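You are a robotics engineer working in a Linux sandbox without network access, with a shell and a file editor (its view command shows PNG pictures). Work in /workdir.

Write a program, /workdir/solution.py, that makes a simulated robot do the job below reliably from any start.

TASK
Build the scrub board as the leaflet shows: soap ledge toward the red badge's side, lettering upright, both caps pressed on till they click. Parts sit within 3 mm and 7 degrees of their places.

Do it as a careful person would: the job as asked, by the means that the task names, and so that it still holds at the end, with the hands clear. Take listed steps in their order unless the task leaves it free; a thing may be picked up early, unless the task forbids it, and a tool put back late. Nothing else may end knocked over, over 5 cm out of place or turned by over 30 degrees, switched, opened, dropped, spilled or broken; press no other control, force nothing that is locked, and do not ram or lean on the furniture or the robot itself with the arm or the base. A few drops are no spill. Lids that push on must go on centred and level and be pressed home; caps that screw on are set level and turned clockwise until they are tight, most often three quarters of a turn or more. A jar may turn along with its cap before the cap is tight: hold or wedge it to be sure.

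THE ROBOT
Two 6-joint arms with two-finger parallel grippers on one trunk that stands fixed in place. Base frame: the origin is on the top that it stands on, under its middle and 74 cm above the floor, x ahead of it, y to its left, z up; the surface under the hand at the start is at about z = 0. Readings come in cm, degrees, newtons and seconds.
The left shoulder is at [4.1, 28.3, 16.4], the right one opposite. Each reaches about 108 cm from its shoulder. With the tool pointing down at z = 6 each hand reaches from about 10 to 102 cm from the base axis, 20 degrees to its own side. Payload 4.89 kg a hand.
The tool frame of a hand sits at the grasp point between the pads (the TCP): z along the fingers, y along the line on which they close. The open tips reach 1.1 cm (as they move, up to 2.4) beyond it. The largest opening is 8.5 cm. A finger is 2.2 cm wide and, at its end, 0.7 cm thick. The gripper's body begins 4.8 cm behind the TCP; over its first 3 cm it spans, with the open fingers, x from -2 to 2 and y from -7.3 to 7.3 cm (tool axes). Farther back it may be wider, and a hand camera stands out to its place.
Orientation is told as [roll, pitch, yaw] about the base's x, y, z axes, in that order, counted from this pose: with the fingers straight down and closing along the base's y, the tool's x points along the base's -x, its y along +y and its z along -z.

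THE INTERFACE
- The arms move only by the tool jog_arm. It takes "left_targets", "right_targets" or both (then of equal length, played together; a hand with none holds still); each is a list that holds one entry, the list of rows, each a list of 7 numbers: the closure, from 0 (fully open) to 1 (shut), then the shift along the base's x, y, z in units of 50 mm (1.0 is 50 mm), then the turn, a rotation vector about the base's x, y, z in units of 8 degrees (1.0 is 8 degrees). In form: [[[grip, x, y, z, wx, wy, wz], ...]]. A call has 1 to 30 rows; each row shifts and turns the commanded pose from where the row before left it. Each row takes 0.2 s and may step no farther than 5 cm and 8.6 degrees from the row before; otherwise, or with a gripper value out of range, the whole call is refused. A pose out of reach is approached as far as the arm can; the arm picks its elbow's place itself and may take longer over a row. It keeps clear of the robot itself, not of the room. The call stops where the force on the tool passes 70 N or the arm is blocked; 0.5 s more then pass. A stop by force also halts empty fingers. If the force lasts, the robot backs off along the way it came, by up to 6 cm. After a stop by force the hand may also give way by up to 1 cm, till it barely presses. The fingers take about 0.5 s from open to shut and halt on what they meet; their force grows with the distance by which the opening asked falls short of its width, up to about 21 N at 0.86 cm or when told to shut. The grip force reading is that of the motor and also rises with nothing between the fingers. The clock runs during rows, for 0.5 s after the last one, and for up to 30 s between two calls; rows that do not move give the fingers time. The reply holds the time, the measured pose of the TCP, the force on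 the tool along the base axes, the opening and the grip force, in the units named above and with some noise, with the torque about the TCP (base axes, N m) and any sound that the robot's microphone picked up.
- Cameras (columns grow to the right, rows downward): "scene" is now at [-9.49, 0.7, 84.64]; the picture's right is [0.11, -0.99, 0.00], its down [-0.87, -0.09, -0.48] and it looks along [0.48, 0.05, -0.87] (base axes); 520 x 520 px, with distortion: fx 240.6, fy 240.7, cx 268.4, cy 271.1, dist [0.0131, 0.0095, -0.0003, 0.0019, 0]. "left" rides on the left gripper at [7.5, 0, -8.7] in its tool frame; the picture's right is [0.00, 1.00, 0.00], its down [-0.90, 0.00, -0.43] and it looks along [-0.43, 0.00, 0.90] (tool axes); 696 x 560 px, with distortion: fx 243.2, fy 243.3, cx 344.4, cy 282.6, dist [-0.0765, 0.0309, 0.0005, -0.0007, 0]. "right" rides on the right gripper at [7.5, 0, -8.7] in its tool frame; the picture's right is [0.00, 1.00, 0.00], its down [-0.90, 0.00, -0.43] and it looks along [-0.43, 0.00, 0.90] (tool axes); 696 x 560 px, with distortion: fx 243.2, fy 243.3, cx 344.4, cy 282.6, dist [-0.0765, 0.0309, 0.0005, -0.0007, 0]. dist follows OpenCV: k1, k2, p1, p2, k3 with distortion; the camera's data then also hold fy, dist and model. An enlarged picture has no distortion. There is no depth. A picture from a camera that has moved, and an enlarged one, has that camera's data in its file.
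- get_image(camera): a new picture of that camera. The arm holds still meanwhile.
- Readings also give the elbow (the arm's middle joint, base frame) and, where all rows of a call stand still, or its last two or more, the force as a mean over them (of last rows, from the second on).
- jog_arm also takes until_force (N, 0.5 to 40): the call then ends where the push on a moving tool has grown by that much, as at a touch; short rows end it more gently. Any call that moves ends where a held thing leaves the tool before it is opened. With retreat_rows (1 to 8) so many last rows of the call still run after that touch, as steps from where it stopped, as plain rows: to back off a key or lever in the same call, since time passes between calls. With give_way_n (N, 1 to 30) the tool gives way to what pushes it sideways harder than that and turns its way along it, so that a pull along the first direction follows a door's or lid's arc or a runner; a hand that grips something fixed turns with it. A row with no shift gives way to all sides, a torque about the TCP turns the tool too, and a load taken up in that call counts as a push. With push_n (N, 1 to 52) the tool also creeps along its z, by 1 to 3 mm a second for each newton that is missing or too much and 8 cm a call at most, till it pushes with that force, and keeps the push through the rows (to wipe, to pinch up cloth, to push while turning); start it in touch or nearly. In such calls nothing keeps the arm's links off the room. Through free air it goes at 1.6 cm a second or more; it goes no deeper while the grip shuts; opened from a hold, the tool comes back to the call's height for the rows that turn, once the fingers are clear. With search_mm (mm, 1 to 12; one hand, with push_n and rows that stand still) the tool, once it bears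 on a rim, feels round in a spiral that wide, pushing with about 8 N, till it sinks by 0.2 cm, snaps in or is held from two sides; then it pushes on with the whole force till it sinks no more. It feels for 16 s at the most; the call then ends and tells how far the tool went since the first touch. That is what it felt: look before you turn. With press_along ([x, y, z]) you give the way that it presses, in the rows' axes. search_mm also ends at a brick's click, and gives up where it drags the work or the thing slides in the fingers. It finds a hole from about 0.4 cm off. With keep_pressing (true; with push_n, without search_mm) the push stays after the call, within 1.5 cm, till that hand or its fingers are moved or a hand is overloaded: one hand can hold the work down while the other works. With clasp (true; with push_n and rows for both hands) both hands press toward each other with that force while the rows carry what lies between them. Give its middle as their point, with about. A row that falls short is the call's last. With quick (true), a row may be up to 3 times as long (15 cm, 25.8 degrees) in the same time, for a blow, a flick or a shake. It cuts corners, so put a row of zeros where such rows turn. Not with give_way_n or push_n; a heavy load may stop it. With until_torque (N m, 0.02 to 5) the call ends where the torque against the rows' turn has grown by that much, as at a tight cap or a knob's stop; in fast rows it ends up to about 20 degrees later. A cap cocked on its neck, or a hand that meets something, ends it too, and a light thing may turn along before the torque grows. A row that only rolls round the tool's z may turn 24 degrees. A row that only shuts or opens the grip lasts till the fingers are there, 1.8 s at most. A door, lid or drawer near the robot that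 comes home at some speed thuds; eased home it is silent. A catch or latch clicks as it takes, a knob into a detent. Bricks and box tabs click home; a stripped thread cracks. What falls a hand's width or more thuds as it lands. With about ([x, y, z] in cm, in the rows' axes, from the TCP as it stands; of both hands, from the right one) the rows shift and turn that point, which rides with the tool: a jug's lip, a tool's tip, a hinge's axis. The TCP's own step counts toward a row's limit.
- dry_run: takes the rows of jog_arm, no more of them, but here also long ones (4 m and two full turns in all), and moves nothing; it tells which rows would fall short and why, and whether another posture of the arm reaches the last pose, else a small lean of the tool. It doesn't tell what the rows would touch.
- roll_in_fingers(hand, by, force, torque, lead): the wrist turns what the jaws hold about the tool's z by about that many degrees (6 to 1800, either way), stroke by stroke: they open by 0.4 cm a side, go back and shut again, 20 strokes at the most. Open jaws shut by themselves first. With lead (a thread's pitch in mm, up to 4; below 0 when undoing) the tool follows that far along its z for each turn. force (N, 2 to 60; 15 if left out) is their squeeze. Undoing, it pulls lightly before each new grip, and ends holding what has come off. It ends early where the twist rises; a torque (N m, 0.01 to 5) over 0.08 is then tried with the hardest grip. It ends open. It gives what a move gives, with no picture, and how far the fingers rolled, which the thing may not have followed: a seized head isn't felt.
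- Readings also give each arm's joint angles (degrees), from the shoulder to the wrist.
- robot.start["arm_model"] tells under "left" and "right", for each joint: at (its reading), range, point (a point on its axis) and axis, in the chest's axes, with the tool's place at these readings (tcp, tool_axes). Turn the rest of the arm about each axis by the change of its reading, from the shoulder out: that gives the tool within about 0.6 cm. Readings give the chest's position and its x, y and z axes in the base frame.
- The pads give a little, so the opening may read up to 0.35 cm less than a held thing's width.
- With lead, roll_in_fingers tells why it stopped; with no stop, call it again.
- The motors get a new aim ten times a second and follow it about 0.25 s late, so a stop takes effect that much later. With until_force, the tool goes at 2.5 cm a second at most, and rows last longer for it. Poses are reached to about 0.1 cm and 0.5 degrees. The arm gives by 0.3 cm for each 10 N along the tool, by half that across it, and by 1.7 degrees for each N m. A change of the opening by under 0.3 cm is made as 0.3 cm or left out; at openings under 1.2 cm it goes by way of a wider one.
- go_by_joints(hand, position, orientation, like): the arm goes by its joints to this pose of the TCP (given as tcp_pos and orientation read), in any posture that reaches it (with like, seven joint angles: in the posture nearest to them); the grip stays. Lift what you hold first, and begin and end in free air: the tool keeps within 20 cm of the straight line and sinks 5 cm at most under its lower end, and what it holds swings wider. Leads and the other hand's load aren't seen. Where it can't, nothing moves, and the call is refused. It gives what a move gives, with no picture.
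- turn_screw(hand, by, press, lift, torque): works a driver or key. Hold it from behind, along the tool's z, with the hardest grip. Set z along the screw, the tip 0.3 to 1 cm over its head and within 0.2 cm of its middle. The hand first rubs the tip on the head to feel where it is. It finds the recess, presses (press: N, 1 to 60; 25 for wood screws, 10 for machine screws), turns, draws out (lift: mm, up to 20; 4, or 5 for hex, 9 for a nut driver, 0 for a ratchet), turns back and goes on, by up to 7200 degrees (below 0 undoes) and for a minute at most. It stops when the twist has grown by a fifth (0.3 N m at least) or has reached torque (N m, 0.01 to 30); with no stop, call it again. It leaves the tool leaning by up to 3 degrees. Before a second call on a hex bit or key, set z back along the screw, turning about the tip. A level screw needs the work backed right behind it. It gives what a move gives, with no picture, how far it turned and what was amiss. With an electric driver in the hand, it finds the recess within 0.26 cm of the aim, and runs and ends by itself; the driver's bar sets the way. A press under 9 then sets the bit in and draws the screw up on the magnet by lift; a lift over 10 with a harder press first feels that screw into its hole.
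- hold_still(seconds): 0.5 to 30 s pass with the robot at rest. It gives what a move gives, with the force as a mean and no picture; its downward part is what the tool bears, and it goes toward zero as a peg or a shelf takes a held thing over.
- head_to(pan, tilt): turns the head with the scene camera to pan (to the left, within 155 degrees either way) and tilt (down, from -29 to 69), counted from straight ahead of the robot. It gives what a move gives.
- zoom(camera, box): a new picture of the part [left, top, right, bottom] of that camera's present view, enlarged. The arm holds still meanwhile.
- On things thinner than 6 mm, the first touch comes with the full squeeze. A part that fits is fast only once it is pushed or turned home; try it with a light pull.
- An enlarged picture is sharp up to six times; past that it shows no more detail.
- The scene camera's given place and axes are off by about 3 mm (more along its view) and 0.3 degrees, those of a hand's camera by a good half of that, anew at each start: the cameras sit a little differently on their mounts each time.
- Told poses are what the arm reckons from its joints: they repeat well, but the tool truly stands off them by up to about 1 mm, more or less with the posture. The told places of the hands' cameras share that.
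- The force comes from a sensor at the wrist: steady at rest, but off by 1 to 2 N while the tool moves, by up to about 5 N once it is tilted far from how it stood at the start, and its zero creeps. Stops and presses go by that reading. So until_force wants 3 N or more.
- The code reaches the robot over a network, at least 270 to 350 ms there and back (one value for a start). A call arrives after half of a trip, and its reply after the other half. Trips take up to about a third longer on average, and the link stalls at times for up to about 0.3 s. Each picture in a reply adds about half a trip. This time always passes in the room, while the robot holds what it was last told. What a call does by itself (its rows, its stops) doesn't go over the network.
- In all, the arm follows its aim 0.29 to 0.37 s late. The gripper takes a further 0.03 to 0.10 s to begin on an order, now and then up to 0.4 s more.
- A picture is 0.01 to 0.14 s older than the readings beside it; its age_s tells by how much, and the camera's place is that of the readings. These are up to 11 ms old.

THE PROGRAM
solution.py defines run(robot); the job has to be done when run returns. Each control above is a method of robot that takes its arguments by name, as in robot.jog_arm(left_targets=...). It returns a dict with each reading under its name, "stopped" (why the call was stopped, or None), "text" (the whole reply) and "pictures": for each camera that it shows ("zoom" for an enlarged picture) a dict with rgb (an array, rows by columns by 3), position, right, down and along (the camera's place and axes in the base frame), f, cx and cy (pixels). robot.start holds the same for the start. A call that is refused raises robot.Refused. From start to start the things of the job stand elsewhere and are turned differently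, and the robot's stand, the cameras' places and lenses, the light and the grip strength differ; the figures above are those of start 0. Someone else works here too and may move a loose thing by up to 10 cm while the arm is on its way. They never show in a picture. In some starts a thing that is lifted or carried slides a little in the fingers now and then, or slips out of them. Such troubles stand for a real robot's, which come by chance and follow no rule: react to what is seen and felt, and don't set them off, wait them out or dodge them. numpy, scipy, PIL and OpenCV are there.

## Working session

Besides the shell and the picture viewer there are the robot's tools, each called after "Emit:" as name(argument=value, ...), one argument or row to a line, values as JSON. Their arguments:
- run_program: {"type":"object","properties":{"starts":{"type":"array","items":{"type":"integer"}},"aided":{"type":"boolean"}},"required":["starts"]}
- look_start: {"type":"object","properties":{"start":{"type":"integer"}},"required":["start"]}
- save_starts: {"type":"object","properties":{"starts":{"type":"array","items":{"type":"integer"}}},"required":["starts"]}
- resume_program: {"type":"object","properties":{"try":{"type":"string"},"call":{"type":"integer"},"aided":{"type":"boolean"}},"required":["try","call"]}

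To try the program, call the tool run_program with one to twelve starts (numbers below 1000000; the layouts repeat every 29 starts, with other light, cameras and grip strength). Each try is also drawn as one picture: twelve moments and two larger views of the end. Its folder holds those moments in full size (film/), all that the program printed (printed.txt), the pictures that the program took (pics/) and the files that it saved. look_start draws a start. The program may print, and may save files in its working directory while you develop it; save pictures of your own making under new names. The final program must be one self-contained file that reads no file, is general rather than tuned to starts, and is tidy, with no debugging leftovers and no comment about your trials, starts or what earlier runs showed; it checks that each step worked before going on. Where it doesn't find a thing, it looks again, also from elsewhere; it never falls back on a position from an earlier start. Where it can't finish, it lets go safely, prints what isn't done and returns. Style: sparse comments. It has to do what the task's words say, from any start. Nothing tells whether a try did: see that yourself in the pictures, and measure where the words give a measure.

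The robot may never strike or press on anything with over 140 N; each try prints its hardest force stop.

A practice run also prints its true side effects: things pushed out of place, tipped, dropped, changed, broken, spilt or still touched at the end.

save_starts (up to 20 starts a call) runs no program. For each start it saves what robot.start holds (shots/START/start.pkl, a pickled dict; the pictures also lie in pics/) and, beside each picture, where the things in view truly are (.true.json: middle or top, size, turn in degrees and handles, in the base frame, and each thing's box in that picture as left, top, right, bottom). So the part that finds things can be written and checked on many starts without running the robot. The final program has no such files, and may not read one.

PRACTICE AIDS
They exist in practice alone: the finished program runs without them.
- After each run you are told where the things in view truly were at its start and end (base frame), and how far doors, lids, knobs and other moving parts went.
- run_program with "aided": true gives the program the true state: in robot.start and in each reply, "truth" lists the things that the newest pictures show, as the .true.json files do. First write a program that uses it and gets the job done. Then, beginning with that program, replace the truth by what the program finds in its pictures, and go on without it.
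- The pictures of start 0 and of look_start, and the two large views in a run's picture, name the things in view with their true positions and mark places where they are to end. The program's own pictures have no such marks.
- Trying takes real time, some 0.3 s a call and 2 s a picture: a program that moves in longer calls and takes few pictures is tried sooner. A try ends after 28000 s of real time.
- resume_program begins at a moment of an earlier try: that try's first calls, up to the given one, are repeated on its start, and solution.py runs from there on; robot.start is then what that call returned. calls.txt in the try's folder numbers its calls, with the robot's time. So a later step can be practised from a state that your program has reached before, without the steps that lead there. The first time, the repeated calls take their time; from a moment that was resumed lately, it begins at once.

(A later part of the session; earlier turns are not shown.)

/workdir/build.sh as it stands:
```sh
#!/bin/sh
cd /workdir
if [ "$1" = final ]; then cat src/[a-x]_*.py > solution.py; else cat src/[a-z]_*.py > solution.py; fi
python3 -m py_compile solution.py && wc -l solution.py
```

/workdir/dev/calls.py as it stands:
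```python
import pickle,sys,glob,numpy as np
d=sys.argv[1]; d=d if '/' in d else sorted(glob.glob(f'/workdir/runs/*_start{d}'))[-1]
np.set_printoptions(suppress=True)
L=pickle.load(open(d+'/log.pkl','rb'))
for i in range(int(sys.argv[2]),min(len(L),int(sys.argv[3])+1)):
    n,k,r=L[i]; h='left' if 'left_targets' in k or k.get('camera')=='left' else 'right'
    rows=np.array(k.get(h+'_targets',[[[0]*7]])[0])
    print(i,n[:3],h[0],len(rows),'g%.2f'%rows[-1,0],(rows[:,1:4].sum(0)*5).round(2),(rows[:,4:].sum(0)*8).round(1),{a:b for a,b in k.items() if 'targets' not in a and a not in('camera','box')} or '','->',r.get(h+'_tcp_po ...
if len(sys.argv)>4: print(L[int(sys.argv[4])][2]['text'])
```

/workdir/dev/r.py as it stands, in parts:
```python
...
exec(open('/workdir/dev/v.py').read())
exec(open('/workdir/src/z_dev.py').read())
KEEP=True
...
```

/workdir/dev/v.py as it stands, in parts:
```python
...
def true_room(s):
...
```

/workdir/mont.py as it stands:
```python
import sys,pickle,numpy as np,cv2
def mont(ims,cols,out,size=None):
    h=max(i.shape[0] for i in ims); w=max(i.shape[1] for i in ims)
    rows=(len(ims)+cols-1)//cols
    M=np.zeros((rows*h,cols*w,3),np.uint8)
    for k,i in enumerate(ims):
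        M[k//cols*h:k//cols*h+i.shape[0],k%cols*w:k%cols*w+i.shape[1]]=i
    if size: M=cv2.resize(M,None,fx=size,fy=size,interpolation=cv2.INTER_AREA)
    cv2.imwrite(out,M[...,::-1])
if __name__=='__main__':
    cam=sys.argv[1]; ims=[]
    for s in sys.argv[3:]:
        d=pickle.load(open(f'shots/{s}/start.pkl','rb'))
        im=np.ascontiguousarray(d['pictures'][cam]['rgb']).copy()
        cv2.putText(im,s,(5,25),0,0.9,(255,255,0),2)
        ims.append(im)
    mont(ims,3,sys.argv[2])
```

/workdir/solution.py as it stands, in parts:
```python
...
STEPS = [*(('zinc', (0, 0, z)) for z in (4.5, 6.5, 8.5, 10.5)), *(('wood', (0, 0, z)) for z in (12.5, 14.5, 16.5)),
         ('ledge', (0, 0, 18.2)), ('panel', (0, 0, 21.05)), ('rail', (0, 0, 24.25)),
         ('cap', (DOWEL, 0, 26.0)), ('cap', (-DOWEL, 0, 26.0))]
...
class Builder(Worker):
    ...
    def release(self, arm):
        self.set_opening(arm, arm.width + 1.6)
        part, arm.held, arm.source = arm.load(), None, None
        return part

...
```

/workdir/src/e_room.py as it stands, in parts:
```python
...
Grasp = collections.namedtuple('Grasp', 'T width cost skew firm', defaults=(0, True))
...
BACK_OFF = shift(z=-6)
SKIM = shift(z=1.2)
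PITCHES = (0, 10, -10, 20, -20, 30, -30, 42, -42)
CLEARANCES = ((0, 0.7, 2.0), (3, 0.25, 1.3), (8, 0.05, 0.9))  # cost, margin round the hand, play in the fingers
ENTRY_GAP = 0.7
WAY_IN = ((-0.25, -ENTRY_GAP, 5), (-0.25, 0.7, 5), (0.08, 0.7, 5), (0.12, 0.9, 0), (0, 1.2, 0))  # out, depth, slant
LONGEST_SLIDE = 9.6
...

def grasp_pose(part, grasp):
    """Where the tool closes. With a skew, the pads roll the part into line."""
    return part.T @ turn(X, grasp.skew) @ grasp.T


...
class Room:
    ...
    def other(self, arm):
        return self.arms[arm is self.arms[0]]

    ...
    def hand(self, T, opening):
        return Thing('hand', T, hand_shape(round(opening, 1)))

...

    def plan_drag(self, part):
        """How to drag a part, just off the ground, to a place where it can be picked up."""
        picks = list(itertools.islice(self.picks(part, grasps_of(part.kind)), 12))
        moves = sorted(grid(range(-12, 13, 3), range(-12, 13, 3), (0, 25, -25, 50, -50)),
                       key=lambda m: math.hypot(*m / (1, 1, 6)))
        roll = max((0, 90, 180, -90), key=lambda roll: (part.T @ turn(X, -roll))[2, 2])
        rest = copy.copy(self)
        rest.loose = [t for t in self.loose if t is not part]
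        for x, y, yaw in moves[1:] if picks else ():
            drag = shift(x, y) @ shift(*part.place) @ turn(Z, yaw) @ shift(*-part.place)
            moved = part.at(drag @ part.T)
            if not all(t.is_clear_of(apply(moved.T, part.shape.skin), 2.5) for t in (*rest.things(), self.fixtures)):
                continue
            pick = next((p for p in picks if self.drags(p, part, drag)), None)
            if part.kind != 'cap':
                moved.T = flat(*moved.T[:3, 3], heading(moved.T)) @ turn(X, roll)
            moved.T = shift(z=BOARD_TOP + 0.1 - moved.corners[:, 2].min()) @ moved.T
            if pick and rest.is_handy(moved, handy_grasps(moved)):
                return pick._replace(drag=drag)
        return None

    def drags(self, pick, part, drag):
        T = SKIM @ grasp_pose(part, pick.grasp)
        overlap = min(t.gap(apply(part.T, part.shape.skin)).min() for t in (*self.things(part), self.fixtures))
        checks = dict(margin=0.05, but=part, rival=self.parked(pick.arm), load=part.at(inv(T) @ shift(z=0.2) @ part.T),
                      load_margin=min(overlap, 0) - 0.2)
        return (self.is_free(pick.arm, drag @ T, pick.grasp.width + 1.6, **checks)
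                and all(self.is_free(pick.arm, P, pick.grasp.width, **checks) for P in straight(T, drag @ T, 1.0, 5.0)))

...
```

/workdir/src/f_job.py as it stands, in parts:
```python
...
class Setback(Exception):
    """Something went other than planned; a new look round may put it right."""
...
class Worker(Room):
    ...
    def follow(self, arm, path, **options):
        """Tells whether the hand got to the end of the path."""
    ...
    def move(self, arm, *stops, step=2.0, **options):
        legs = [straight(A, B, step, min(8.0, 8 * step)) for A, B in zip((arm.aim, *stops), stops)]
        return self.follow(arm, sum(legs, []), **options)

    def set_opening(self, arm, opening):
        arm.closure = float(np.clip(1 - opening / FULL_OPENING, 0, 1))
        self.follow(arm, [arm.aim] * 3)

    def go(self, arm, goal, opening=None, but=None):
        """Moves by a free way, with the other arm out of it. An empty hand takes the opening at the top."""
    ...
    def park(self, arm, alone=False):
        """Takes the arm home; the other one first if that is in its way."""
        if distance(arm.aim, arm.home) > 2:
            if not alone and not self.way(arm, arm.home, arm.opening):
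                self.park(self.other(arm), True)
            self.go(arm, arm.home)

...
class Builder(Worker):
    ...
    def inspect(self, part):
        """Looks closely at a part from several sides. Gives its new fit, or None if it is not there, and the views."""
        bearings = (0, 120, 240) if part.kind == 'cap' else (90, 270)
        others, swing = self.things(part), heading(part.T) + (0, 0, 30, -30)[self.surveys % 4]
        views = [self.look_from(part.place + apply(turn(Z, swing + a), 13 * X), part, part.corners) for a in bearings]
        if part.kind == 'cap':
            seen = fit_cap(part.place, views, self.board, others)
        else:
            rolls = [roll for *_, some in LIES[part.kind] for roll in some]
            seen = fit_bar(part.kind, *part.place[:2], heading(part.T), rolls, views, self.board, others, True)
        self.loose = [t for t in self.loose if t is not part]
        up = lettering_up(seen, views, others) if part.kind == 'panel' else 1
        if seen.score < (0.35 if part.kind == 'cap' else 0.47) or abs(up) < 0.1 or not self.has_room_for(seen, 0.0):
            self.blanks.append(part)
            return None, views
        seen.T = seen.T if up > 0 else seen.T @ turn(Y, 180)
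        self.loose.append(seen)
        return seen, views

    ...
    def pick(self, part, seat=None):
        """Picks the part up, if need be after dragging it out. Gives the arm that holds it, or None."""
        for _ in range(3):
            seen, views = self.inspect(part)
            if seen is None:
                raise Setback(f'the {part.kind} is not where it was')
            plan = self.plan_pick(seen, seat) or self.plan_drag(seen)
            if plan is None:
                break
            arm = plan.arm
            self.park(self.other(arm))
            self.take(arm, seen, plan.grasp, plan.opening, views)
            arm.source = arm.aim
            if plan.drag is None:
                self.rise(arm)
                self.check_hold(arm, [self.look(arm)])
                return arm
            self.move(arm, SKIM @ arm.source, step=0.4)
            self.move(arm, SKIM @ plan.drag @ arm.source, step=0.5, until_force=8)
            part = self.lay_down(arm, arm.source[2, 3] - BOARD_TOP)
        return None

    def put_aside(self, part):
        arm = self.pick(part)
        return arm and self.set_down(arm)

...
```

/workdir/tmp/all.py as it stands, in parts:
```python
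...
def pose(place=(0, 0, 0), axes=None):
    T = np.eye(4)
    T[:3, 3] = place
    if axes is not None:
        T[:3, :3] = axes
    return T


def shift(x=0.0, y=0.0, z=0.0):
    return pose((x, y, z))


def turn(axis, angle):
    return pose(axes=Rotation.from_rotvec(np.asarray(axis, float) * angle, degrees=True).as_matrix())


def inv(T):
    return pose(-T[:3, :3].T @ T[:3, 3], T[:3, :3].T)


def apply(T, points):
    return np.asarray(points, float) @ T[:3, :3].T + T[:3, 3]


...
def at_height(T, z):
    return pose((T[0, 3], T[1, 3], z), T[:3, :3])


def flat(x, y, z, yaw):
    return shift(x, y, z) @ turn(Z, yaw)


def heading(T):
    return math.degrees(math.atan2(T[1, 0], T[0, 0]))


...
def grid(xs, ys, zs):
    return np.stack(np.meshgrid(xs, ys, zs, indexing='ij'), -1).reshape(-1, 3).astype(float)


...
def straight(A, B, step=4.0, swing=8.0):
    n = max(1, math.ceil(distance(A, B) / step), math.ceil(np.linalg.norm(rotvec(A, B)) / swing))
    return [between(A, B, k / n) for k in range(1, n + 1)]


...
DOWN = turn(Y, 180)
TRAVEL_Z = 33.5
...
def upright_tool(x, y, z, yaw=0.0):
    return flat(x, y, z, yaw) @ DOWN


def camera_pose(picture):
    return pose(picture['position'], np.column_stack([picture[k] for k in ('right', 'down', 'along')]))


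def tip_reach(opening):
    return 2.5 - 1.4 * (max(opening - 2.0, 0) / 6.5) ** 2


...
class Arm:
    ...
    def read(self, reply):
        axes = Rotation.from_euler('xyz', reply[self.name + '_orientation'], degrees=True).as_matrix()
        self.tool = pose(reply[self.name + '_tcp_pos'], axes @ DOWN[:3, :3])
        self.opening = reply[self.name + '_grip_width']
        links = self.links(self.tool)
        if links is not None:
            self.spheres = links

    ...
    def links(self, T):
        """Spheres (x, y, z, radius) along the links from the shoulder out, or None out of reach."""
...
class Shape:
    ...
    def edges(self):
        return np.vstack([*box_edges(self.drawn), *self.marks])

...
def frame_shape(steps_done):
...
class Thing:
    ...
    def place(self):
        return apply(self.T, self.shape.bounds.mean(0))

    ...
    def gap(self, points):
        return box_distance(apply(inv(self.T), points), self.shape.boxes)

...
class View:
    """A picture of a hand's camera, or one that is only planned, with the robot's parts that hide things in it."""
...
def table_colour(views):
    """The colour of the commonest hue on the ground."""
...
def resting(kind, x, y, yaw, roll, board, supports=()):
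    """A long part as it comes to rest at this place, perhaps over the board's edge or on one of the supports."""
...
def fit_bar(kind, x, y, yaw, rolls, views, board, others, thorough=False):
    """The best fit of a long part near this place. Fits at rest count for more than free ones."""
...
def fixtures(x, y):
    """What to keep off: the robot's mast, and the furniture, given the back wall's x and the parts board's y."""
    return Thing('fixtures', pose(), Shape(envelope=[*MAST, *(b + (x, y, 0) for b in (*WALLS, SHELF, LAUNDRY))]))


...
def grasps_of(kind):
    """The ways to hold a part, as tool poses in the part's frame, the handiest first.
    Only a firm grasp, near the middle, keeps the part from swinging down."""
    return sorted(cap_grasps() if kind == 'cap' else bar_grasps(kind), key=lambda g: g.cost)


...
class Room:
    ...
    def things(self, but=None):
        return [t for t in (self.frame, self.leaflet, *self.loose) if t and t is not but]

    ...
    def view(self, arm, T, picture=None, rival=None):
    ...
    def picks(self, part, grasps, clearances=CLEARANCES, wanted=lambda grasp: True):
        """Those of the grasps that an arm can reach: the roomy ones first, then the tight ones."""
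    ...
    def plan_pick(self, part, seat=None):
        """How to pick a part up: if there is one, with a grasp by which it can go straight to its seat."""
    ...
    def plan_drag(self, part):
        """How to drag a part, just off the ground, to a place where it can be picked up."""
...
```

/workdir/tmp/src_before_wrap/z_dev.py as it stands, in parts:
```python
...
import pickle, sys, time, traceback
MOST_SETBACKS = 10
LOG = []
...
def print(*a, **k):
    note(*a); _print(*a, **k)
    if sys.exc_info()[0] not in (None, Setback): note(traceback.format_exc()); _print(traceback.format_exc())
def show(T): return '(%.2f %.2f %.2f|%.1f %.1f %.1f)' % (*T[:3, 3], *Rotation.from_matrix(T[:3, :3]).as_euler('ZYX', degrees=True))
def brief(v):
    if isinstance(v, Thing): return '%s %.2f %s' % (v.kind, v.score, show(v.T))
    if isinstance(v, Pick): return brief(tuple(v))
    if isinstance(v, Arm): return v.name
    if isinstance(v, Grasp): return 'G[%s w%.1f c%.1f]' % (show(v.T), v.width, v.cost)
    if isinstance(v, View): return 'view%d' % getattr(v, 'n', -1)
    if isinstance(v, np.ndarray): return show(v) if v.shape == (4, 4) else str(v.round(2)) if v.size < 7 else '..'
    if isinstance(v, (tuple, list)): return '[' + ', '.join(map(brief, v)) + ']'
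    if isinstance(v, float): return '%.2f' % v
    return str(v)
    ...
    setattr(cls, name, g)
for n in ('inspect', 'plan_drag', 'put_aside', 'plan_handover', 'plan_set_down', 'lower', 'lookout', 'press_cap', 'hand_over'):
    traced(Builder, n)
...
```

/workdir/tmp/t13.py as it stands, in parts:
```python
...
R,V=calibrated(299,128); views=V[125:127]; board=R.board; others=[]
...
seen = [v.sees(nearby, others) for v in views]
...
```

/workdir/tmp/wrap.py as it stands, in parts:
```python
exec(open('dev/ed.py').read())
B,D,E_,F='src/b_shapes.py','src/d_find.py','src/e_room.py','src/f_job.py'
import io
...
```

```bash
cd /workdir; cat > dev/nolog.py <<'E'
# views of a try that has no log
exec(open('/workdir/dev/v.py').read())
def load(d,done):
    s=int(d.split('start')[-1]); R=true_room(s); st=pickle.load(open(f'/workdir/shots/{s%29}/start.pkl','rb'))
    B=Builder(type('R',(),dict(start=st))); B.done=done; B.board,B.leaflet=R.board,R.leaflet; B.frame=Thing('frame',R.frame.T,frame_shape(done))
    B.fixtures=fixtures(R.board.place[0]+32,R.board.place[1])
    for a in B.arms: a.tool=a.aim=a.home; a.spheres=a.links(a.home)
    return B
def view_of(B,d,n,name=None):
    f=glob.glob(f'{d}/pics/{n:03d}_*.png')[0]; p=json.load(open(f[:-4]+'.json')); p['rgb']=cv2.imread(f)[...,::-1].copy()
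    C=camera_pose(p); name=name or f[:-4].split('_')[-1]
    if name=='zoom': name='left' if C[1,3]>B.frame.place[1] else 'right'
    arm=B.arms[name=='right']
    if 'zoom' in f: 
        T=upright_tool(*C[:2,3],TRAVEL_Z); v=View(p,C,arm,T,[],np.array([[0,0,-500,1.]]))
    else: v=B.view(arm,C@inv(arm.mount),p)
    v.n=n; return v
def numbers(d): return sorted((int(os.path.basename(f).split('_')[0]),f[:-4].split('_')[-1]) for f in glob.glob(d+'/pics/*.png'))
E
python3 - <<'E'
exec(open('/workdir/dev/nolog.py').read())
d='runs/029_start1021'; N=numbers(d)
print(' '.join(f'{n}{c[0]}' for n,c in N if 225<n<440))
B=load(d,6)
ims=[cv2.resize(view_of(B,d,n).rgb,(400,322)) for n in (1198,1200,1202,1204,1206,1208)]
cv2.imwrite('tmp/a.png',np.vstack([np.hstack(ims[:3]),np.hstack(ims[3:])])[...,::-1])
E
```

```text
227r 228z 235z 238z 240z 242l 248l 250l 253l 254z 256l 257z 264z 266z 268z 270l 277l 280l 282l 284l 286l 288l 290l 292l 294l 298r 300r 302r 304r 306r 308r 310r 312r 315z 317z 320z 322z 324z 326z 329z 331z 333z 335z 337z 341r 346r 355z 358z 361z 363z 365r 371r 379z 381z 384l 386l 388l 390l 392l 394l 396l 398l 401r 403r 405r 408r 410r 412r 414r 416r 420z 422z 424z 426z 428z 430z 433l 435l 437l 439l
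```

View /workdir/tmp/a.png

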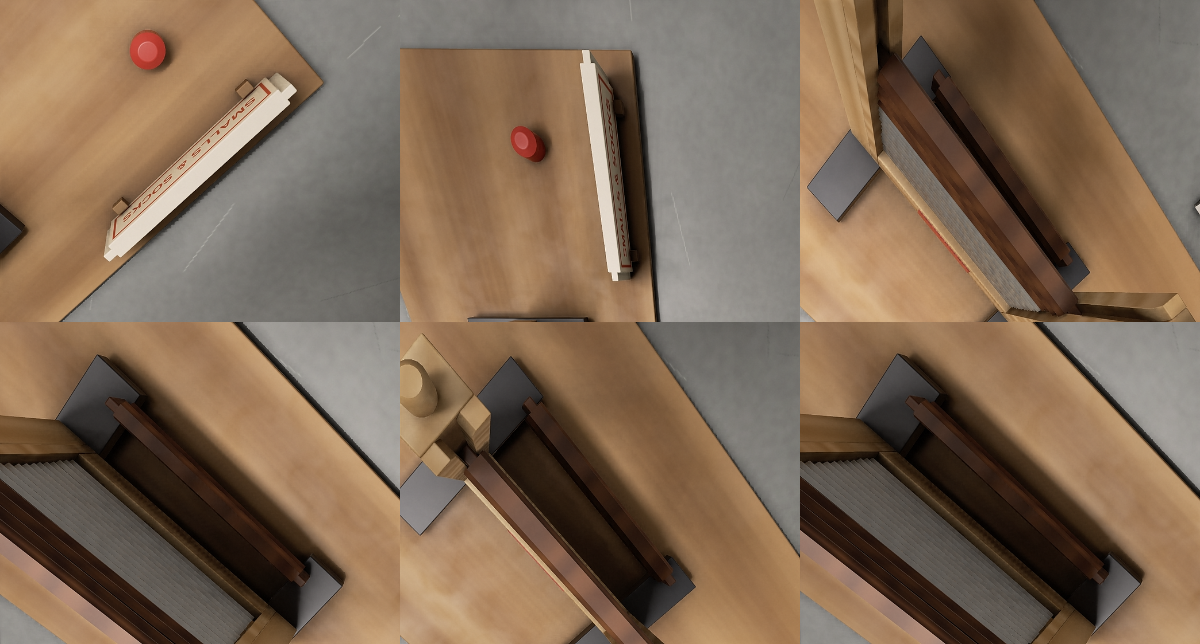

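```bash
cd /workdir; python3 - <<'E'
exec(open('/workdir/dev/nolog.py').read())
d='runs/029_start1021'
B=load(d,6)
V=[view_of(B,d,n) for n in (1163,1165,1167,1169,1171,1173,1175,1177,1180,1182,1184,1186,1188,1190,1192,1194)]
for a in B.arms: a.grey=table_colour([v for v in V if v.arm is a])
for ns in ((1202,1204),(1206,1208)):
    W=[view_of(B,d,n,'left') for n in ns]
    t=fit_bar('wood',37,2.8,-91,[0,90],W,B.board,B.things(),True); print(t.score,show(t.T))
B.loose=[t]
print(B.plan_pick(t), B.plan_drag(t), len(list(B.picks(t,grasps_of('wood')))))
E
sed -n '232,242p' runs/029_start1021/calls.txt | tr '\n' ';'; cat resume_build.sh
```

```text
0.7052279598124437 (36.91 3.11 3.35) ypr [-90.9   0.1   0.1]
0.6706510219846056 (36.90 3.13 3.33) ypr [-90.9   0.   -0.1]
None None 0
232 551.5 s jog_arm;233 554.6 s jog_arm;234 555.6 s jog_arm;235 557.5 s jog_arm;236 560.8 s jog_arm;237 561.1 s get_image;238 564.4 s jog_arm;239 568.6 s jog_arm;240 568.9 s get_image;241 571.4 s jog_arm;242 571.6 s get_image;#!/bin/sh
# resume_build.sh DONE
cd /workdir; ./build.sh; cat >> solution.py <<EOT
_init = Builder.__init__
def init(self, robot):
    r = robot.robot
    pics = {c: r.get_image(camera=c)['pictures'][c] for c in ('left', 'right')}
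    robot.start = dict(r.start, pictures=pics)
    robot.start.setdefault('arm_model', {'left': {'point': [[6, 42, 0]]}, 'right': {'point': [[6, -42, 0]]}})
    _init(self, robot); self.done = $1
Builder.__init__ = init
EOT
```

```bash
cd /workdir; cat > tmp/e1.py <<'E'
def rep(f,a,b):
    s=open(f).read(); assert s.count(a)==1,(f,a,s.count(a)); open(f,'w').write(s.replace(a,b))
E_,F='src/e_room.py','src/f_job.py'
rep(E_,'''def grasp_pose(part, grasp):''','''def presses(part):
    """The ways to set the shut fingertips on a part's top, as grasps of no width."""
    for offset in (0,) if part.kind == 'cap' else (0, 3, -3, 6, -6):
        plumb = part.place + offset * part.T[:3, 0] + np.outer(np.arange(0, 3, 0.05), Z)
        top = plumb[np.argmax(part.gap(plumb) > 0)]
        for yaw, pitch in itertools.product(range(0, 360, 15), PITCHES):
            tips = flat(*top, heading(part.T) + yaw) @ turn(Y, pitch) @ DOWN
            T = tips @ shift(np.sign(pitch) * 1.1, 0, -tip_reach(0))
            yield Grasp(inv(part.T) @ T, 0, abs(offset) + abs(pitch) / 10 + abs(yaw % 180 - 90) / 30)


def grasp_pose(part, grasp):''')
rep(E_,'''    def plan_drag(self, part):
        """How to drag a part, just off the ground, to a place where it can be picked up."""
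        picks = list(itertools.islice(self.picks(part, grasps_of(part.kind)), 12))
        moves = sorted(grid(range(-12, 13, 3), range(-12, 13, 3), (0, 25, -25, 50, -50)),
                       key=lambda m: math.hypot(*m / (1, 1, 6)))
''','''    def plan_drag(self, part, grasps, yaws=(0, 25, -25, 50, -50)):
        """How to drag a part with one of the grasps to a place where it can be picked up."""
        picks = list(itertools.islice(self.picks(part, grasps), 12))
        moves = sorted(grid(range(-12, 13, 3), range(-12, 13, 3), yaws), key=lambda m: math.hypot(*m / (1, 1, 6)))
''')
rep(E_,'''        T = SKIM @ grasp_pose(part, pick.grasp)
''','''        T = (SKIM if pick.grasp.width else pose()) @ grasp_pose(part, pick.grasp)
''')
rep(F,"self.plan_drag(seen)","self.plan_drag(seen, grasps_of(seen.kind))")
rep(F,'''    def put_aside(self, part):''','''    def sweep_out(self, part):
        """Draws a part that can't be gripped into the open, with the fingertips pressed on it."""
        plan = self.plan_drag(part, list(presses(part)), [0])
        if plan:
            arm, T = plan.arm, grasp_pose(part, plan.grasp)
            self.park(self.other(arm))
            self.go(arm, T @ BACK_OFF, 0, part)
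            self.set_opening(arm, 0)
            self.move(arm, T @ shift(z=-1.5), step=1)
            self.move(arm, T @ shift(z=0.8), step=0.2, until_force=3)
            path = [arm.aim] * 3 + straight(arm.aim, plan.drag @ arm.aim, 0.7)
            self.follow(arm, path, push_n=5, press_along=[0, 0, -1])
            self.move(arm, arm.aim @ shift(z=-4), step=1)
            raise Setback(f'the {part.kind} had to be drawn out')

    def put_aside(self, part):''')
rep(F,'''                break
        return None

    def regrip''','''                break
        for part in [t for t in self.loose if t.kind == kind]:
            self.sweep_out(part)
        return None

    def regrip''')
E
python3 tmp/e1.py; sed -i 's/r = f(self, \*a, \*\*k)\r\?$/r = f(self, *a, **k)/' src/z_dev.py; python3 - <<'E'
f='/workdir/src/z_dev.py'; s=open(f).read()
s=s.replace("if isinstance(v, (tuple, list)): return","if isinstance(v, (tuple, list)) and len(v) > 12: return '[..]'\n    if isinstance(v, (tuple, list)): return")
open(f,'w').write(s)
E
python3 - <<'E'
exec(open('/workdir/dev/nolog.py').read())
B=load('runs/029_start1021',6)
t=Thing('wood',flat(36.9,3.1,3.25,-90.9)); B.loose=[t]
for g in list(presses(t))[:9]:
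    T=t.T@g.T; low=apply(T,B.hand(T,0).shape.skin); print(show(T), low[low[:,2]<low[:,2].min()+0.01].mean(0))
t0=time.time(); p=B.plan_drag(t,list(presses(t)),[0]); print(p.arm.name,show(t.T@p.grasp.T),show(p.drag),time.time()-t0)
E
```

```text
(36.90 3.10 6.80) ypr [ 89.1   0.  180. ] [36.9  3.1  4.3]
(36.91 3.75 6.95) ypr [ 89.1 -10.  180. ] [36.9  3.1  4.3]
(36.89 2.45 6.95) ypr [  89.1   10.  -180. ] [36.9  3.1  4.3]
(36.90 3.28 7.03) ypr [ 89.1 -20.  180. ] [36.9  3.1  4.3]
(36.90 2.92 7.03) ypr [ 89.1  20.  180. ] [36.9  3.1  4.3]
(36.90 2.80 7.02) ypr [ 89.1 -30.  180. ] [36.9  3.1  4.3]
(36.90 3.40 7.02) ypr [ 89.1  30.  180. ] [36.9  3.1  4.3]
(36.89 2.24 6.89) ypr [ 89.1 -42.  180. ] [36.9  3.1  4.3]
(36.91 3.96 6.89) ypr [ 89.1  42.  180. ] [36.9  3.1  4.3]
left (36.72 3.10 7.03) ypr [179.1 -20.  180. ] (6.00 0.00 0.00) ypr [0. 0. 0.] 1.6449017524719238
```

```bash
cd /workdir; ./resume_build.sh 6; sed -i 's/^MOST_SETBACKS = 10/MOST_SETBACKS = 4/' solution.py
```

```text
1958 solution.py
```

Emit:
resume_program(
  try="029_start1021",
  call=239,
)

```text
start 1021: the program ran to its end; ended at 1458 s after 353 calls; force stops 0; side effects: none; picture: runs/030_start1021/film.png
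truly, at the start (base frame, cm): scrub board frame middle [32.1, 3.0, 14.0], turned -90.0 degrees; zinc slat middle [12.4, 18.6, 1.5], turned -173.0 degrees; zinc slat middle [26.9, -19.2, 1.9], turned -90.0 degrees; zinc slat middle [32.1, 25.2, 1.9], turned -90.0 degrees; zinc slat middle [21.3, -19.2, 1.9], turned -90.0 degrees; wooden slat middle [24.6, 31.1, 1.9], turned 98.0 degrees; wooden slat middle [32.5, -19.2, 1.9], turned -90.0 degrees; wooden slat middle [47.2, 28.1, 1.0], turned -92.0 degrees; soap ledge middle [40.4, -19.2, 1.9], turned -90.0 degrees; head panel middle [43.1, 25.2, 3.1], turned -90.0 degrees; crown rail middle [11.1, -3.9, 0.7], turned -102.0 degrees; dowel cap middle [43.0, 9.7, 2.0], turned -102.0 degrees; dowel cap middle [35.8, 28.3, 2.0], turned -28.0 degrees; scrubber parts board middle [32.1, 3.0, 0.9], turned -90.0 degrees; scrub board leaflet middle [58.4, -30.4, 13.3], turned -87.0 degrees
truly, at the end (base frame, cm): scrub board frame middle [32.1, 3.0, 14.0], turned -90.0 degrees; zinc slat middle [32.1, 3.1, 11.5], turned 90.0 degrees; zinc slat middle [32.1, 3.0, 7.5], turned -90.0 degrees; zinc slat middle [32.1, 3.0, 9.5], turned -90.0 degrees; zinc slat middle [32.1, 3.1, 5.5], turned -90.0 degrees; wooden slat middle [32.1, 2.9, 15.5], turned 90.0 degrees; wooden slat middle [32.1, 3.1, 13.5], turned -90.0 degrees; soap ledge middle [30.9, 2.9, 19.4], turned -90.0 degrees; head panel middle [32.1, 2.9, 22.1], turned -90.0 degrees; crown rail middle [32.1, 3.0, 25.2], turned 90.0 degrees; dowel cap middle [32.1, 12.1, 27.1], turned 168.0 degrees; dowel cap middle [32.1, -6.2, 27.0], turned -86.0 degrees; scrub board leaflet middle [58.4, -30.4, 13.3], turned -87.0 degrees; folded orange t-shirt middle [30.1, 64.0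, 3.1], turned -89.0 degrees
Step 7: the wood had to be drawn out.
Step 7: the wood had to be drawn out.
The scrub board is built.
cpu 185 MB 587
```

```bash
cd /workdir; grep -v -E "^      [^w]|lookout| hold " runs/030_start1021/log.txt | head -40 | sed -E 's/ +/ /g' | cut -c1-150 | grep -v -E "ledge|cap|panel"; python3 dev/calls.py 1021 1 200 | grep -B2 -A1 push_n | head -12
```

```text
 #29 study_frame [frame 0.72 (32.07 3.01 0.97|90.1 0.0 -0.0), [view0, view1, view2, view3, view4, view5, view6, view7]] -> None frame 0.00 (32.07 3.01
 #29 survey [] -> None 
 wood 0.69 (36.98 2.80 3.25|89.4 -0.0 -0.6)
 #33 inspect [wood 0.69 (36.98 2.80 3.25|89.4 -0.0 -0.6)] -> [wood 0.71 (36.98 2.69 3.27|89.3 0.0 -0.1), [view13, view14]] 
 #33 plan_drag [wood 0.71 (36.98 2.69 3.27|89.3 0.0 -0.1), [..]] -> None 
 #47 plan_set_down [right] -> (26.02 -22.86 3.93|90.0 0.9 179.7) 
 #49 t=710 stopped in row 9 (right hand): force | [] | z 3.99 F [-1.0, -0.2, 0.2]
 #58 inspect [wood 0.71 (36.98 2.69 3.27|89.3 0.0 -0.1)] -> [wood 0.74 (37.02 2.72 3.30|89.3 0.1 0.1), [view20, view21]] 
 #58 plan_drag [wood 0.74 (37.02 2.72 3.30|89.3 0.1 0.1), [..]] -> None 
 #70 plan_set_down [right] -> (34.20 -36.75 2.73|-180.0 0.4 179.7) 
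 #71 t=782 stopped in row 7 (right hand): force | [] | z 3.59 F [-1.0, -0.3, -0.6]
 #80 inspect [wood 0.74 (37.02 2.72 3.30|89.3 0.1 0.1)] -> [wood 0.75 (37.02 2.74 3.25|89.3 -0.1 0.1), [view26, view27]] 
 #80 plan_drag [wood 0.75 (37.02 2.74 3.25|89.3 -0.1 0.1), [..]] -> None 
 #80 plan_drag [wood 0.75 (37.02 2.74 3.25|89.3 -0.1 0.1), [..], [0]] -> [left, G[(0.01 0.19 3.78|90.0 -19.9 -179.9) w0.0 c2.0], 2.00, 2.14, (6.00 0.0
 #83 t=828 stopped in row 10 (left hand): force | [] | z 6.94 F [1.5, -0.3, 1.6]
Step 7: the wood had to be drawn out.
 #125 inspect [wood 0.55 (36.62 3.57 1.98|89.5 -0.1 0.1)] -> [wood 0.73 (37.03 2.81 3.26|89.3 -0.1 -0.3), [view44, view45]] 
 #125 survey [] -> None 
 wood 0.73 (37.03 2.81 3.26|89.3 -0.1 -0.3)
 #129 inspect [wood 0.73 (37.03 2.81 3.26|89.3 -0.1 -0.3)] -> [wood 0.69 (37.04 2.80 3.28|89.3 -0.0 -0.1), [view46, view47]] 
 #129 plan_drag [wood 0.69 (37.04 2.80 3.28|89.3 -0.0 -0.1), [..]] -> None 
 #129 plan_drag [wood 0.69 (37.04 2.80 3.28|89.3 -0.0 -0.1), [..], [0]] -> [left, G[(0.00 0.17 3.78|90.0 -20.1 -180.0) w0.0 c2.0], 2.00, 2.14, (6.00 0
 #132 t=956 stopped in row 11 (left hand): force | [] | z 6.92 F [1.0, -1.3, 0.9]
Step 7: the wood had to be drawn out.
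 #169 survey [] -> None 
 wood 0.65 (39.22 2.86 1.85|90.2 0.0 -0.6)
 #174 inspect [wood 0.65 (39.22 2.86 1.85|90.2 0.0 -0.6)] -> [wood 0.74 (39.21 2.79 1.93|90.2 0.1 0.1), [view64, view65]] 
 #174 plan_drag [wood 0.74 (39.21 2.79 1.93|90.2 0.1 0.1), [..]] -> [left, G[(-7.67 0.00 2.69|-0.0 -42.0 180.0) w1.3 c13.0], 2.20, 21.15, (3.00 0.00 0
 #179 take [left, wood 0.74 (39.21 2.79 1.93|90.2 0.1 0.1), G[(-7.67 0.00 2.69|-0.0 -42.0 180.0) w1.3 c13.0], 2.20, [view64, view65]] -> None open 1.3
 #181 t=1091 stopped in row 7 (left hand): force | [] | z 4.73 F [0.2, -0.2, 1.0]
 #189 inspect [wood 0.00 (42.20 2.80 2.00|90.2 0.3 -0.4)] -> [wood 0.77 (42.24 2.78 1.91|90.3 0.0 0.2), [view67, view68]] 
 #194 take [left, wood 0.77 (42.24 2.78 1.91|90.3 0.0 0.2), G[(-2.73 0.00 2.10|-0.0 -10.0 180.0) w1.3 c1.4], 3.30, [view67, view68]] -> None open 1.28
 #206 lower [left, (0.00 0.00 16.50|180.0 0.0 0.0), 0.78, 8.75] -> True 
 #211 seated? wood view76 wood 0.65 (32.10 2.99 17.53|-90.0 -0.1 -0.4) -> True
82 jog l 5 g1.00 [-1.57  0.01 -4.21] [-0. -0. -0.]  -> [37.34, 2.69, 8.5] [0.1, 20.1, -0.6] F [1.7, -1.4, 0.6] w 0.0 
83 jog l 12 g1.00 [-0.79  0.01 -2.16] [-0. -0. -0.] {'until_force': 3} -> [36.82, 2.67, 6.94] [0.1, 20.0, -0.6] F [1.5, -0.3, 1.6] w 0.0 stopped in row 10 (left hand): the force on the tool changed by as much as was asked; the commanded pose now lies on the row's line, as far along as the tool got
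84 jog l 12 g1.00 [6. 0. 0.] [0. 0. 0.] {'push_n': 5, 'press_along': [0, 0, -1]} -> [42.83, 2.7, 6.02] [0.1, 20.1, -0.6] F [1.3, -0.8, 0.5] w 0.0 
85 jog l 4 g1.00 [ 1.37 -0.02  3.76] [0. 0. 0.]  -> [44.13, 2.65, 9.77] [0.1, 20.0, -0.6] F [0.5, -0.9, -0.2] w 0.0 
--
131 jog l 5 g1.00 [-1.52  0.03 -4.27] [-0.  -0.1  0.1]  -> [37.36, 2.78, 8.45] [0.1, 20.1, -0.8] F [1.3, -0.5, 1.1] w 0.0 
132 jog l 12 g1.00 [-0.79  0.01 -2.16] [-0. -0.  0.] {'until_force': 3} -> [36.82, 2.83, 6.92] [0.1, 20.1, -0.8] F [1.0, -1.3, 0.9] w 0.0 stopped in row 11 (left hand): the force on the tool changed by as much as was asked; the commanded pose now lies on the row's line, as far along as the tool got
133 jog l 12 g1.00 [6. 0. 0.] [0. 0. 0.] {'push_n': 5, 'press_along': [0, 0, -1]} -> [42.84, 2.8, 6.15] [0.1, 20.2, -0.7] F [0.7, -1.5, 0.3] w 0.0 
134 jog l 4 g1.00 [ 1.38 -0.02  3.75] [0. 0. 0.]  -> [44.26, 2.8, 9.95] [0.1, 20.1, -0.8] F [0.9, -1.0, -0.1] w 0.0 
```

```bash
cd /workdir; cat > tmp/e2.py <<'E'
exec(open('dev/ed.py').read())
def rep(f,a,b):
    s=open(f).read(); assert s.count(a)==1,(f,a,s.count(a)); open(f,'w').write(s.replace(a,b))
def between(f,a,b,new):
    s=open(f).read(); i=s.index(a); j=s.index(b,i); open(f,'w').write(s[:i]+new+s[j:])
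E_,F='src/e_room.py','src/f_job.py'
between(E_,'def presses(part)','def grasp_pose','''def rakes(part, bearing, depth):
    """The ways to set the shut fingertips this deep behind a part, or at 0 on its top, as grasps of no width."""
    for offset, pitch, flip in itertools.product((0,) if part.kind == 'cap' else (0, 3, -3, 6, -6), PITCHES[1::2], (1, -1)):
        spot = flat(*part.place + offset * part.T[:3, 0], bearing)
        skin = apply(inv(spot) @ part.T, part.shape.edges[:, :3] if part.kind == 'cap' else part.shape.skin)
        skin = skin[abs(skin[:, 1]) < 1.3]
        top = skin[:, 2].max()
        back = (skin[:, 0].min() - 0.25 - depth * math.tan(math.radians(pitch)) if depth
                else skin[skin[:, 2] > top - 0.15, 0].min() + 0.2)
        tips = spot @ shift(back, 0, top - depth) @ turn(Y, pitch) @ shift(-1.1) @ turn(Z, 90 - 90 * flip)
        yield Grasp(inv(part.T) @ tips @ DOWN @ shift(z=-tip_reach(0)), 0, abs(offset) + pitch / 10)


''')
between(E_,'    def plan_drag(','        roll = max(','''    def plan_drag(self, part, grasps, moves=DRAGS):
        """How to drag a part, with one of the grasps and by one of the moves, to a place where it can be picked up."""
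        picks = list(itertools.islice(self.picks(part, grasps), 12))
''')
rep(E_,"in moves[1:] if picks","in moves if picks")
rep(E_,"""ENTRY_GAP = 0.7
""","""DRAGS = sorted(grid(range(-12, 13, 3), range(-12, 13, 3), (0, 25, -25, 50, -50)),
               key=lambda move: math.hypot(*move / (1, 1, 6)))[1:]  # x, y, yaw
ENTRY_GAP = 0.7
""")
rep(E_,'''    def drags(self, pick''','''    def plan_rake(self, part):
        """How to draw out a part that can't be gripped, and how deep the fingertips get behind it."""
        yaws = range(0, 360, 30) if part.kind == 'cap' else (90, 270)
        for depth, yaw in itertools.product((1.6, 0.9, 0.5, 0), yaws):
            bearing = heading(part.T) + yaw
            moves = apply(turn(Z, bearing), grid((6, 9, 12), [0], [0]))
            pick = self.plan_drag(part, list(rakes(part, bearing, depth)), moves)
            if pick:
                return pick, depth
        return None, 0

    def drags(self, pick''')
between(F,'    def sweep_out','    def put_aside','''    def rake_out(self, part):
        """Draws a part into the open with the shut fingertips, set behind it or else pressed on it."""
        plan, depth = self.plan_rake(part)
        if plan is None:
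            return
        arm, T = plan.arm, grasp_pose(part, plan.grasp)
        self.park(self.other(arm))
        self.go(arm, T @ BACK_OFF, 0, part)
        self.set_opening(arm, 0)
        self.move(arm, T @ shift(z=-1 - depth), step=1)
        self.move(arm, T @ shift(z=0 if depth else 0.6), step=0.2, until_force=3)
        if depth:
            self.move(arm, plan.drag @ arm.aim, step=0.5, until_force=7)
        else:
            path = [arm.aim] * 8 + straight(arm.aim, plan.drag @ arm.aim, 0.55)
            self.follow(arm, path, push_n=5, press_along=[0, 0, -1])
        self.move(arm, arm.aim @ shift(z=-4), step=1)
        raise Setback(f'the {part.kind} had to be raked out')

''')
rep(F,'self.sweep_out(part)','self.rake_out(part)')
rep('src/z_dev.py',"'inspect', 'plan_drag', 'put_aside'","'inspect', 'plan_rake', 'put_aside'")
E
python3 tmp/e2.py; cat > dev/barmap.py <<'E'
# which way out is planned for a slat that lies near the frame
exec(open('/workdir/dev/nolog.py').read())
def one(a):
    s,done,kind,roll,yaw,along=a
    B=load('x_start%d'%s,done); out=''
    for side in (-1,1):
        row=''
        for y in (2,3,4,5,6,7.5,9,11):
            T=B.frame.T@shift(along,side*y,0)
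            if kind=='cap':
                h=1.25 if 7.0<abs(along)<10.6 and y<6.3 else 0
                t=Thing('cap',at_height(T,B.frame.T[2,3]+h+1.1)@turn(Z,yaw)@turn(X,roll))
            else: t=resting(kind,*T[:2,3],heading(B.frame.T)+yaw,roll,B.board,[B.frame])
            if B.frame.gap(apply(t.T,t.shape.edges[:,:3])).min()<-0.2: row+='.'; continue
            B.loose=[t]
            if B.plan_pick(t): row+='p'
            elif B.plan_drag(t,grasps_of(kind)): row+='d'
            else:
                p,dep=B.plan_rake(t); row+='X' if p is None else 'R' if dep else 's'
        out+=row[::-1]+'|' if side<0 else row
    return '%s %s'%(a,out)
if __name__=='__main__':
    import multiprocessing as mp
    with mp.Pool(2) as p:
        for r in p.imap(one,eval(sys.argv[1])): print(r,flush=True)
E
time python3 dev/barmap.py "[(6,6,'wood',0,0,0),(6,6,'wood',90,0,0),(6,6,'wood',90,20,2),(0,3,'zinc',90,0,0),(0,7,'ledge',0,0,0),(0,8,'panel',90,0,0),(0,9,'rail',0,0,0),(0,10,'cap',0,0,0),(0,10,'cap',90,0,6.1),(0,10,'cap',90,90,6.1)]"
```

```text
(6, 6, 'wood', 0, 0, 0) ppRRRRsX|XXRRRdpp
(6, 6, 'wood', 90, 0, 0) ppRRRssX|XXXRRRpp
(6, 6, 'wood', 90, 20, 2) pppps...|..pRpppp
(0, 3, 'zinc', 90, 0, 0) ppRRRsXX|XXXRRRpp
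(0, 7, 'ledge', 0, 0, 0) pppRRsX.|.XXRRppp
(0, 8, 'panel', 90, 0, 0) pppRsX..|..XXsppp
Still running in the background as job /tmp/bash_jobs.1000/49791f20c879 (pid 10860).
```

```bash
cd /workdir; ./resume_build.sh 6; sed -i 's/^MOST_SETBACKS = 10/MOST_SETBACKS = 4/' solution.py; cat >> solution.py <<'E'
STEPS[:] = STEPS[:7]
E
cat /tmp/bash_jobs.1000/49791f20c879/stdout | tail -5
```

```text
1976 solution.py
(0, 3, 'zinc', 90, 0, 0) ppRRRsXX|XXXRRRpp
(0, 7, 'ledge', 0, 0, 0) pppRRsX.|.XXRRppp
(0, 8, 'panel', 90, 0, 0) pppRsX..|..XXsppp
(0, 9, 'rail', 0, 0, 0) pppddsX.|.XXddppp
(0, 10, 'cap', 0, 0, 0) ppppppp.|.ppppppp
```

Emit:
resume_program(
  try="029_start1021",
  call=239,
)

```text
start 1021: the program ran to its end; ended at 796 s after 103 calls; force stops 0; side effects: none; picture: runs/031_start1021/film.png
truly, at the start (base frame, cm): scrub board frame middle [32.1, 3.0, 14.0], turned -90.0 degrees; zinc slat middle [12.4, 18.6, 1.5], turned -173.0 degrees; zinc slat middle [26.9, -19.2, 1.9], turned -90.0 degrees; zinc slat middle [32.1, 25.2, 1.9], turned -90.0 degrees; zinc slat middle [21.3, -19.2, 1.9], turned -90.0 degrees; wooden slat middle [24.6, 31.1, 1.9], turned 98.0 degrees; wooden slat middle [32.5, -19.2, 1.9], turned -90.0 degrees; wooden slat middle [47.2, 28.1, 1.0], turned -92.0 degrees; soap ledge middle [40.4, -19.2, 1.9], turned -90.0 degrees; head panel middle [43.1, 25.2, 3.1], turned -90.0 degrees; crown rail middle [11.1, -3.9, 0.7], turned -102.0 degrees; dowel cap middle [43.0, 9.7, 2.0], turned -102.0 degrees; dowel cap middle [35.8, 28.3, 2.0], turned -28.0 degrees; scrubber parts board middle [32.1, 3.0, 0.9], turned -90.0 degrees; scrub board leaflet middle [58.4, -30.4, 13.3], turned -87.0 degrees
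truly, at the end (base frame, cm): scrub board frame middle [32.1, 3.0, 14.0], turned -90.0 degrees; zinc slat middle [32.1, 3.1, 11.5], turned 90.0 degrees; zinc slat middle [32.1, 3.0, 7.5], turned -90.0 degrees; zinc slat middle [32.1, 3.0, 9.5], turned -90.0 degrees; zinc slat middle [32.1, 3.1, 5.5], turned -90.0 degrees; wooden slat middle [32.1, 2.9, 15.5], turned 90.0 degrees; wooden slat middle [32.1, 3.1, 13.5], turned -90.0 degrees; wooden slat middle [32.1, 3.0, 17.5], turned -90.0 degrees; soap ledge middle [40.4, -19.2, 1.9], turned -90.0 degrees; head panel middle [43.1, 25.2, 3.1], turned -90.0 degrees; crown rail middle [11.1, -3.9, 0.7], turned -102.0 degrees; dowel cap middle [43.0, 9.7, 2.0], turned -102.0 degrees; dowel cap middle [35.8, 28.3, 2.0], turned -28.0 degrees; scrub board leaflet middle [58.4, -30.4, 13.3], turned -87.0 degrees; folded orange t-shirt middle [30.1, 64.0, 3.1], turned -89.0 degrees
Step 7: the wood had to be raked out.
The scrub board is built.
cpu 43 MB 451
```

```bash
cd /workdir; tail -2 /tmp/bash_jobs.1000/49791f20c879/stdout; grep -E "rake|wood 0|force" runs/031_start1021/log.txt | sed -E 's/ +/ /g' | cut -c1-160 | sed -n '4,9p'; cat > drop_build.sh <<'EOT'
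#!/bin/sh
# drop_build.sh DONE STEPS ASIDES : test build that lets each listed part fall once beside the frame
cd /workdir; ./resume_build.sh $1; cat >> solution.py <<E
MOST_SETBACKS = 40
DROPS, ASIDES = set($2), $3
_hover = Builder.hover
def hover(self, arm, seat, entry):
    v = _hover(self, arm, seat, entry)
    if self.done in DROPS and v is not None:
        DROPS.discard(self.done)
        y = (inv(self.frame.T) @ arm.load().T)[1, 3]
        goal = shift(*self.frame.T[:3, 1] * (math.copysign(ASIDES[self.done % len(ASIDES)], y) - y)) @ arm.aim
        self.move(arm, goal); self.release(arm)
        raise Setback('TEST drop')
    return v
Builder.hover = hover
def fuse(f):
    def g(self):
        if len([l for l in LINES if l.startswith('Step %d:' % (self.done + 1))]) > 6: raise SystemError('stuck')
        return f(self)
    return g
Builder.survey = fuse(Builder.survey)
E
EOT
chmod +x drop_build.sh; ./drop_build.sh 0 "range(12)" "(5,4,3,5,4)"
```

```text
(0, 10, 'cap', 90, 0, 6.1) pppXXXX.|.XXXXppp
(0, 10, 'cap', 90, 90, 6.1) pppRRsX.|.XsRRppp
Step 7: the wood had to be raked out.
 wood 0.74 (42.12 3.24 1.80|98.6 0.1 0.2)
 #79 inspect [wood 0.74 (42.12 3.24 1.80|98.6 0.1 0.2)] -> [wood 0.75 (42.22 3.21 1.89|98.5 -0.0 0.1), [view31, view32]] 
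 #84 take [left, wood 0.75 (42.22 3.21 1.89|98.5 -0.0 0.1), G[(-2.73 0.00 2.10|-0.0 -10.0 180.0) w1.3 c1.4], 3.30, [view31, view32]] -> None open 1.28 last 0.76
 #86 hold [view34] wood 0.72 (2.18 -0.04 2.39|0.0 -11.3 -180.0) F 0.78 (32.07 3.00 0.99|-89.9 0.0 0.1)
 #88 hold [view35] wood 0.74 (2.16 -0.01 2.36|0.1 -11.1 -180.0) F 0.78 (32.10 2.98 0.98|-90.0 -0.0 0.1)
1976 solution.py
```

Emit:
resume_program(
  try="029_start1014",
  call=1,
)

```text
start 1014: the program ran to its end; ended at 4144 s after 1535 calls; force stops 0; side effects: wb slat2 was dropped, not set down; wb slat3 was dropped, not set down; picture: runs/032_start1014/film.png
truly, at the start (base frame, cm): scrub board frame middle [37.1, 3.0, 14.0], turned -90.0 degrees; zinc slat middle [25.8, 30.4, 1.9], turned 66.0 degrees; zinc slat middle [31.9, -19.2, 1.9], turned -90.0 degrees; zinc slat middle [37.1, 25.2, 1.9], turned -90.0 degrees; zinc slat middle [26.3, -19.2, 1.9], turned -90.0 degrees; wooden slat middle [31.7, 25.2, 1.9], turned -90.0 degrees; wooden slat middle [37.5, -19.2, 1.9], turned -90.0 degrees; wooden slat middle [42.7, 27.5, 1.9], turned -96.0 degrees; soap ledge middle [45.4, -19.2, 1.9], turned -90.0 degrees; head panel middle [48.1, 25.2, 3.1], turned -90.0 degrees; crown rail middle [18.2, -4.9, 0.7], turned -83.0 degrees; dowel cap middle [27.3, 3.8, 2.0], turned -92.0 degrees; dowel cap middle [47.9, 3.5, 2.0], turned 3.0 degrees; scrub board leaflet middle [64.0, -27.7, 13.3], turned -90.0 degrees; filter board middle [60.0, -2.0, 68.5], turned -90.0 degrees; scrubber parts board middle [37.1, 3.0, 0.9], turned -90.0 degrees
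truly, at the end (base frame, cm): scrub board frame middle [37.8, 2.4, 14.0], turned -91.0 degrees; zinc slat middle [37.7, 2.4, 9.5], turned -91.0 degrees; zinc slat middle [37.8, 2.4, 7.5], turned -91.0 degrees; zinc slat middle [37.8, 2.4, 11.5], turned 89.0 degrees; zinc slat middle [37.8, 2.4, 5.5], turned -91.0 degrees; wooden slat middle [37.8, 2.4, 13.5], turned -91.0 degrees; wooden slat middle [37.8, 2.4, 15.5], turned -91.0 degrees; soap ledge middle [36.6, 2.4, 19.4], turned -91.0 degrees; head panel middle [29.5, 2.0, 2.0], turned 87.0 degrees; crown rail middle [18.2, -4.9, 0.7], turned -83.0 degrees; dowel cap middle [35.0, 25.0, 2.0], turned -138.0 degrees; dowel cap middle [20.0, 19.0, 1.1], turned -58.0 degrees; scrubber parts board middle [37.6, 2.4, 0.9], turned -90.0 degrees; scrub board leaflet middle [64.0, -27.7, 13.3], turned -90.0 degrees
Step 1: TEST drop.
Step 2: TEST drop.
Step 2: the frame is no longer where it was.
Step 3: TEST drop.
Step 4: the zinc had to be raked out.
Step 4: TEST drop.
Step 4: the zinc had to be raked out.
Step 5: TEST drop.
Step 6: TEST drop.
Step 7: the wood had to be raked out.
Step 7: the wood had to be raked out.
Step 7: TEST drop.
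Step 7: the wood had to be raked out.
Step 8: TEST drop.
Step 8: the ledge had to be raked out.
Step 8: the ledge is not seen well in the hand.
Step 9: TEST drop.
Step 9: the panel had to be raked out.
Step 9: no panel can be picked up.
Step 9: no panel can be picked up.
Step 9: no panel can be picked up.
Step 9: no panel can be picked up.
Step 9: no panel can be picked up.
Traceback (most recent call last):
  File "solution.py", line 1969, in run
    try: _run(Recorder(robot))
         ~~~~^^^^^^^^^^^^^^^^^
  File "solution.py", line 1881, in run
    builder.build()
    ~~~~~~~~~~~~~^^
  File "solution.py", line 1865, in build
    self.survey()
    ~~~~~~~~~~~^^
  File "solution.py", line 2000, in g
    if len([l for l in LINES if l.startswith('Step %d:' % (self.done + 1))]) > 6: raise SystemError('stuck')
                                                                                  ^^^^^^^^^^^^^^^^^^^^^^^^^^
SystemError: stuck

Traceback (most recent call last):
  File "solution.py", line 1969, in run
    try: _run(Recorder(robot))
         ~~~~^^^^^^^^^^^^^^^^^
  File "solution.py", line 1881, in run
    builder.build()
    ~~~~~~~~~~~~~^^
  File "solution.py", line 1865, in build
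    self.survey()
    ~~~~~~~~~~~^^
  File "solution.py", line 2000, in g
    if len([l for l in LINES if l.startswith('Step %d:' % (self.done + 1))]) > 6: raise SystemError('stuck')
                                                                                  ^^^^^^^^^^^^^^^^^^^^^^^^^^
SystemError: stuck

cpu 1007 MB 626
```

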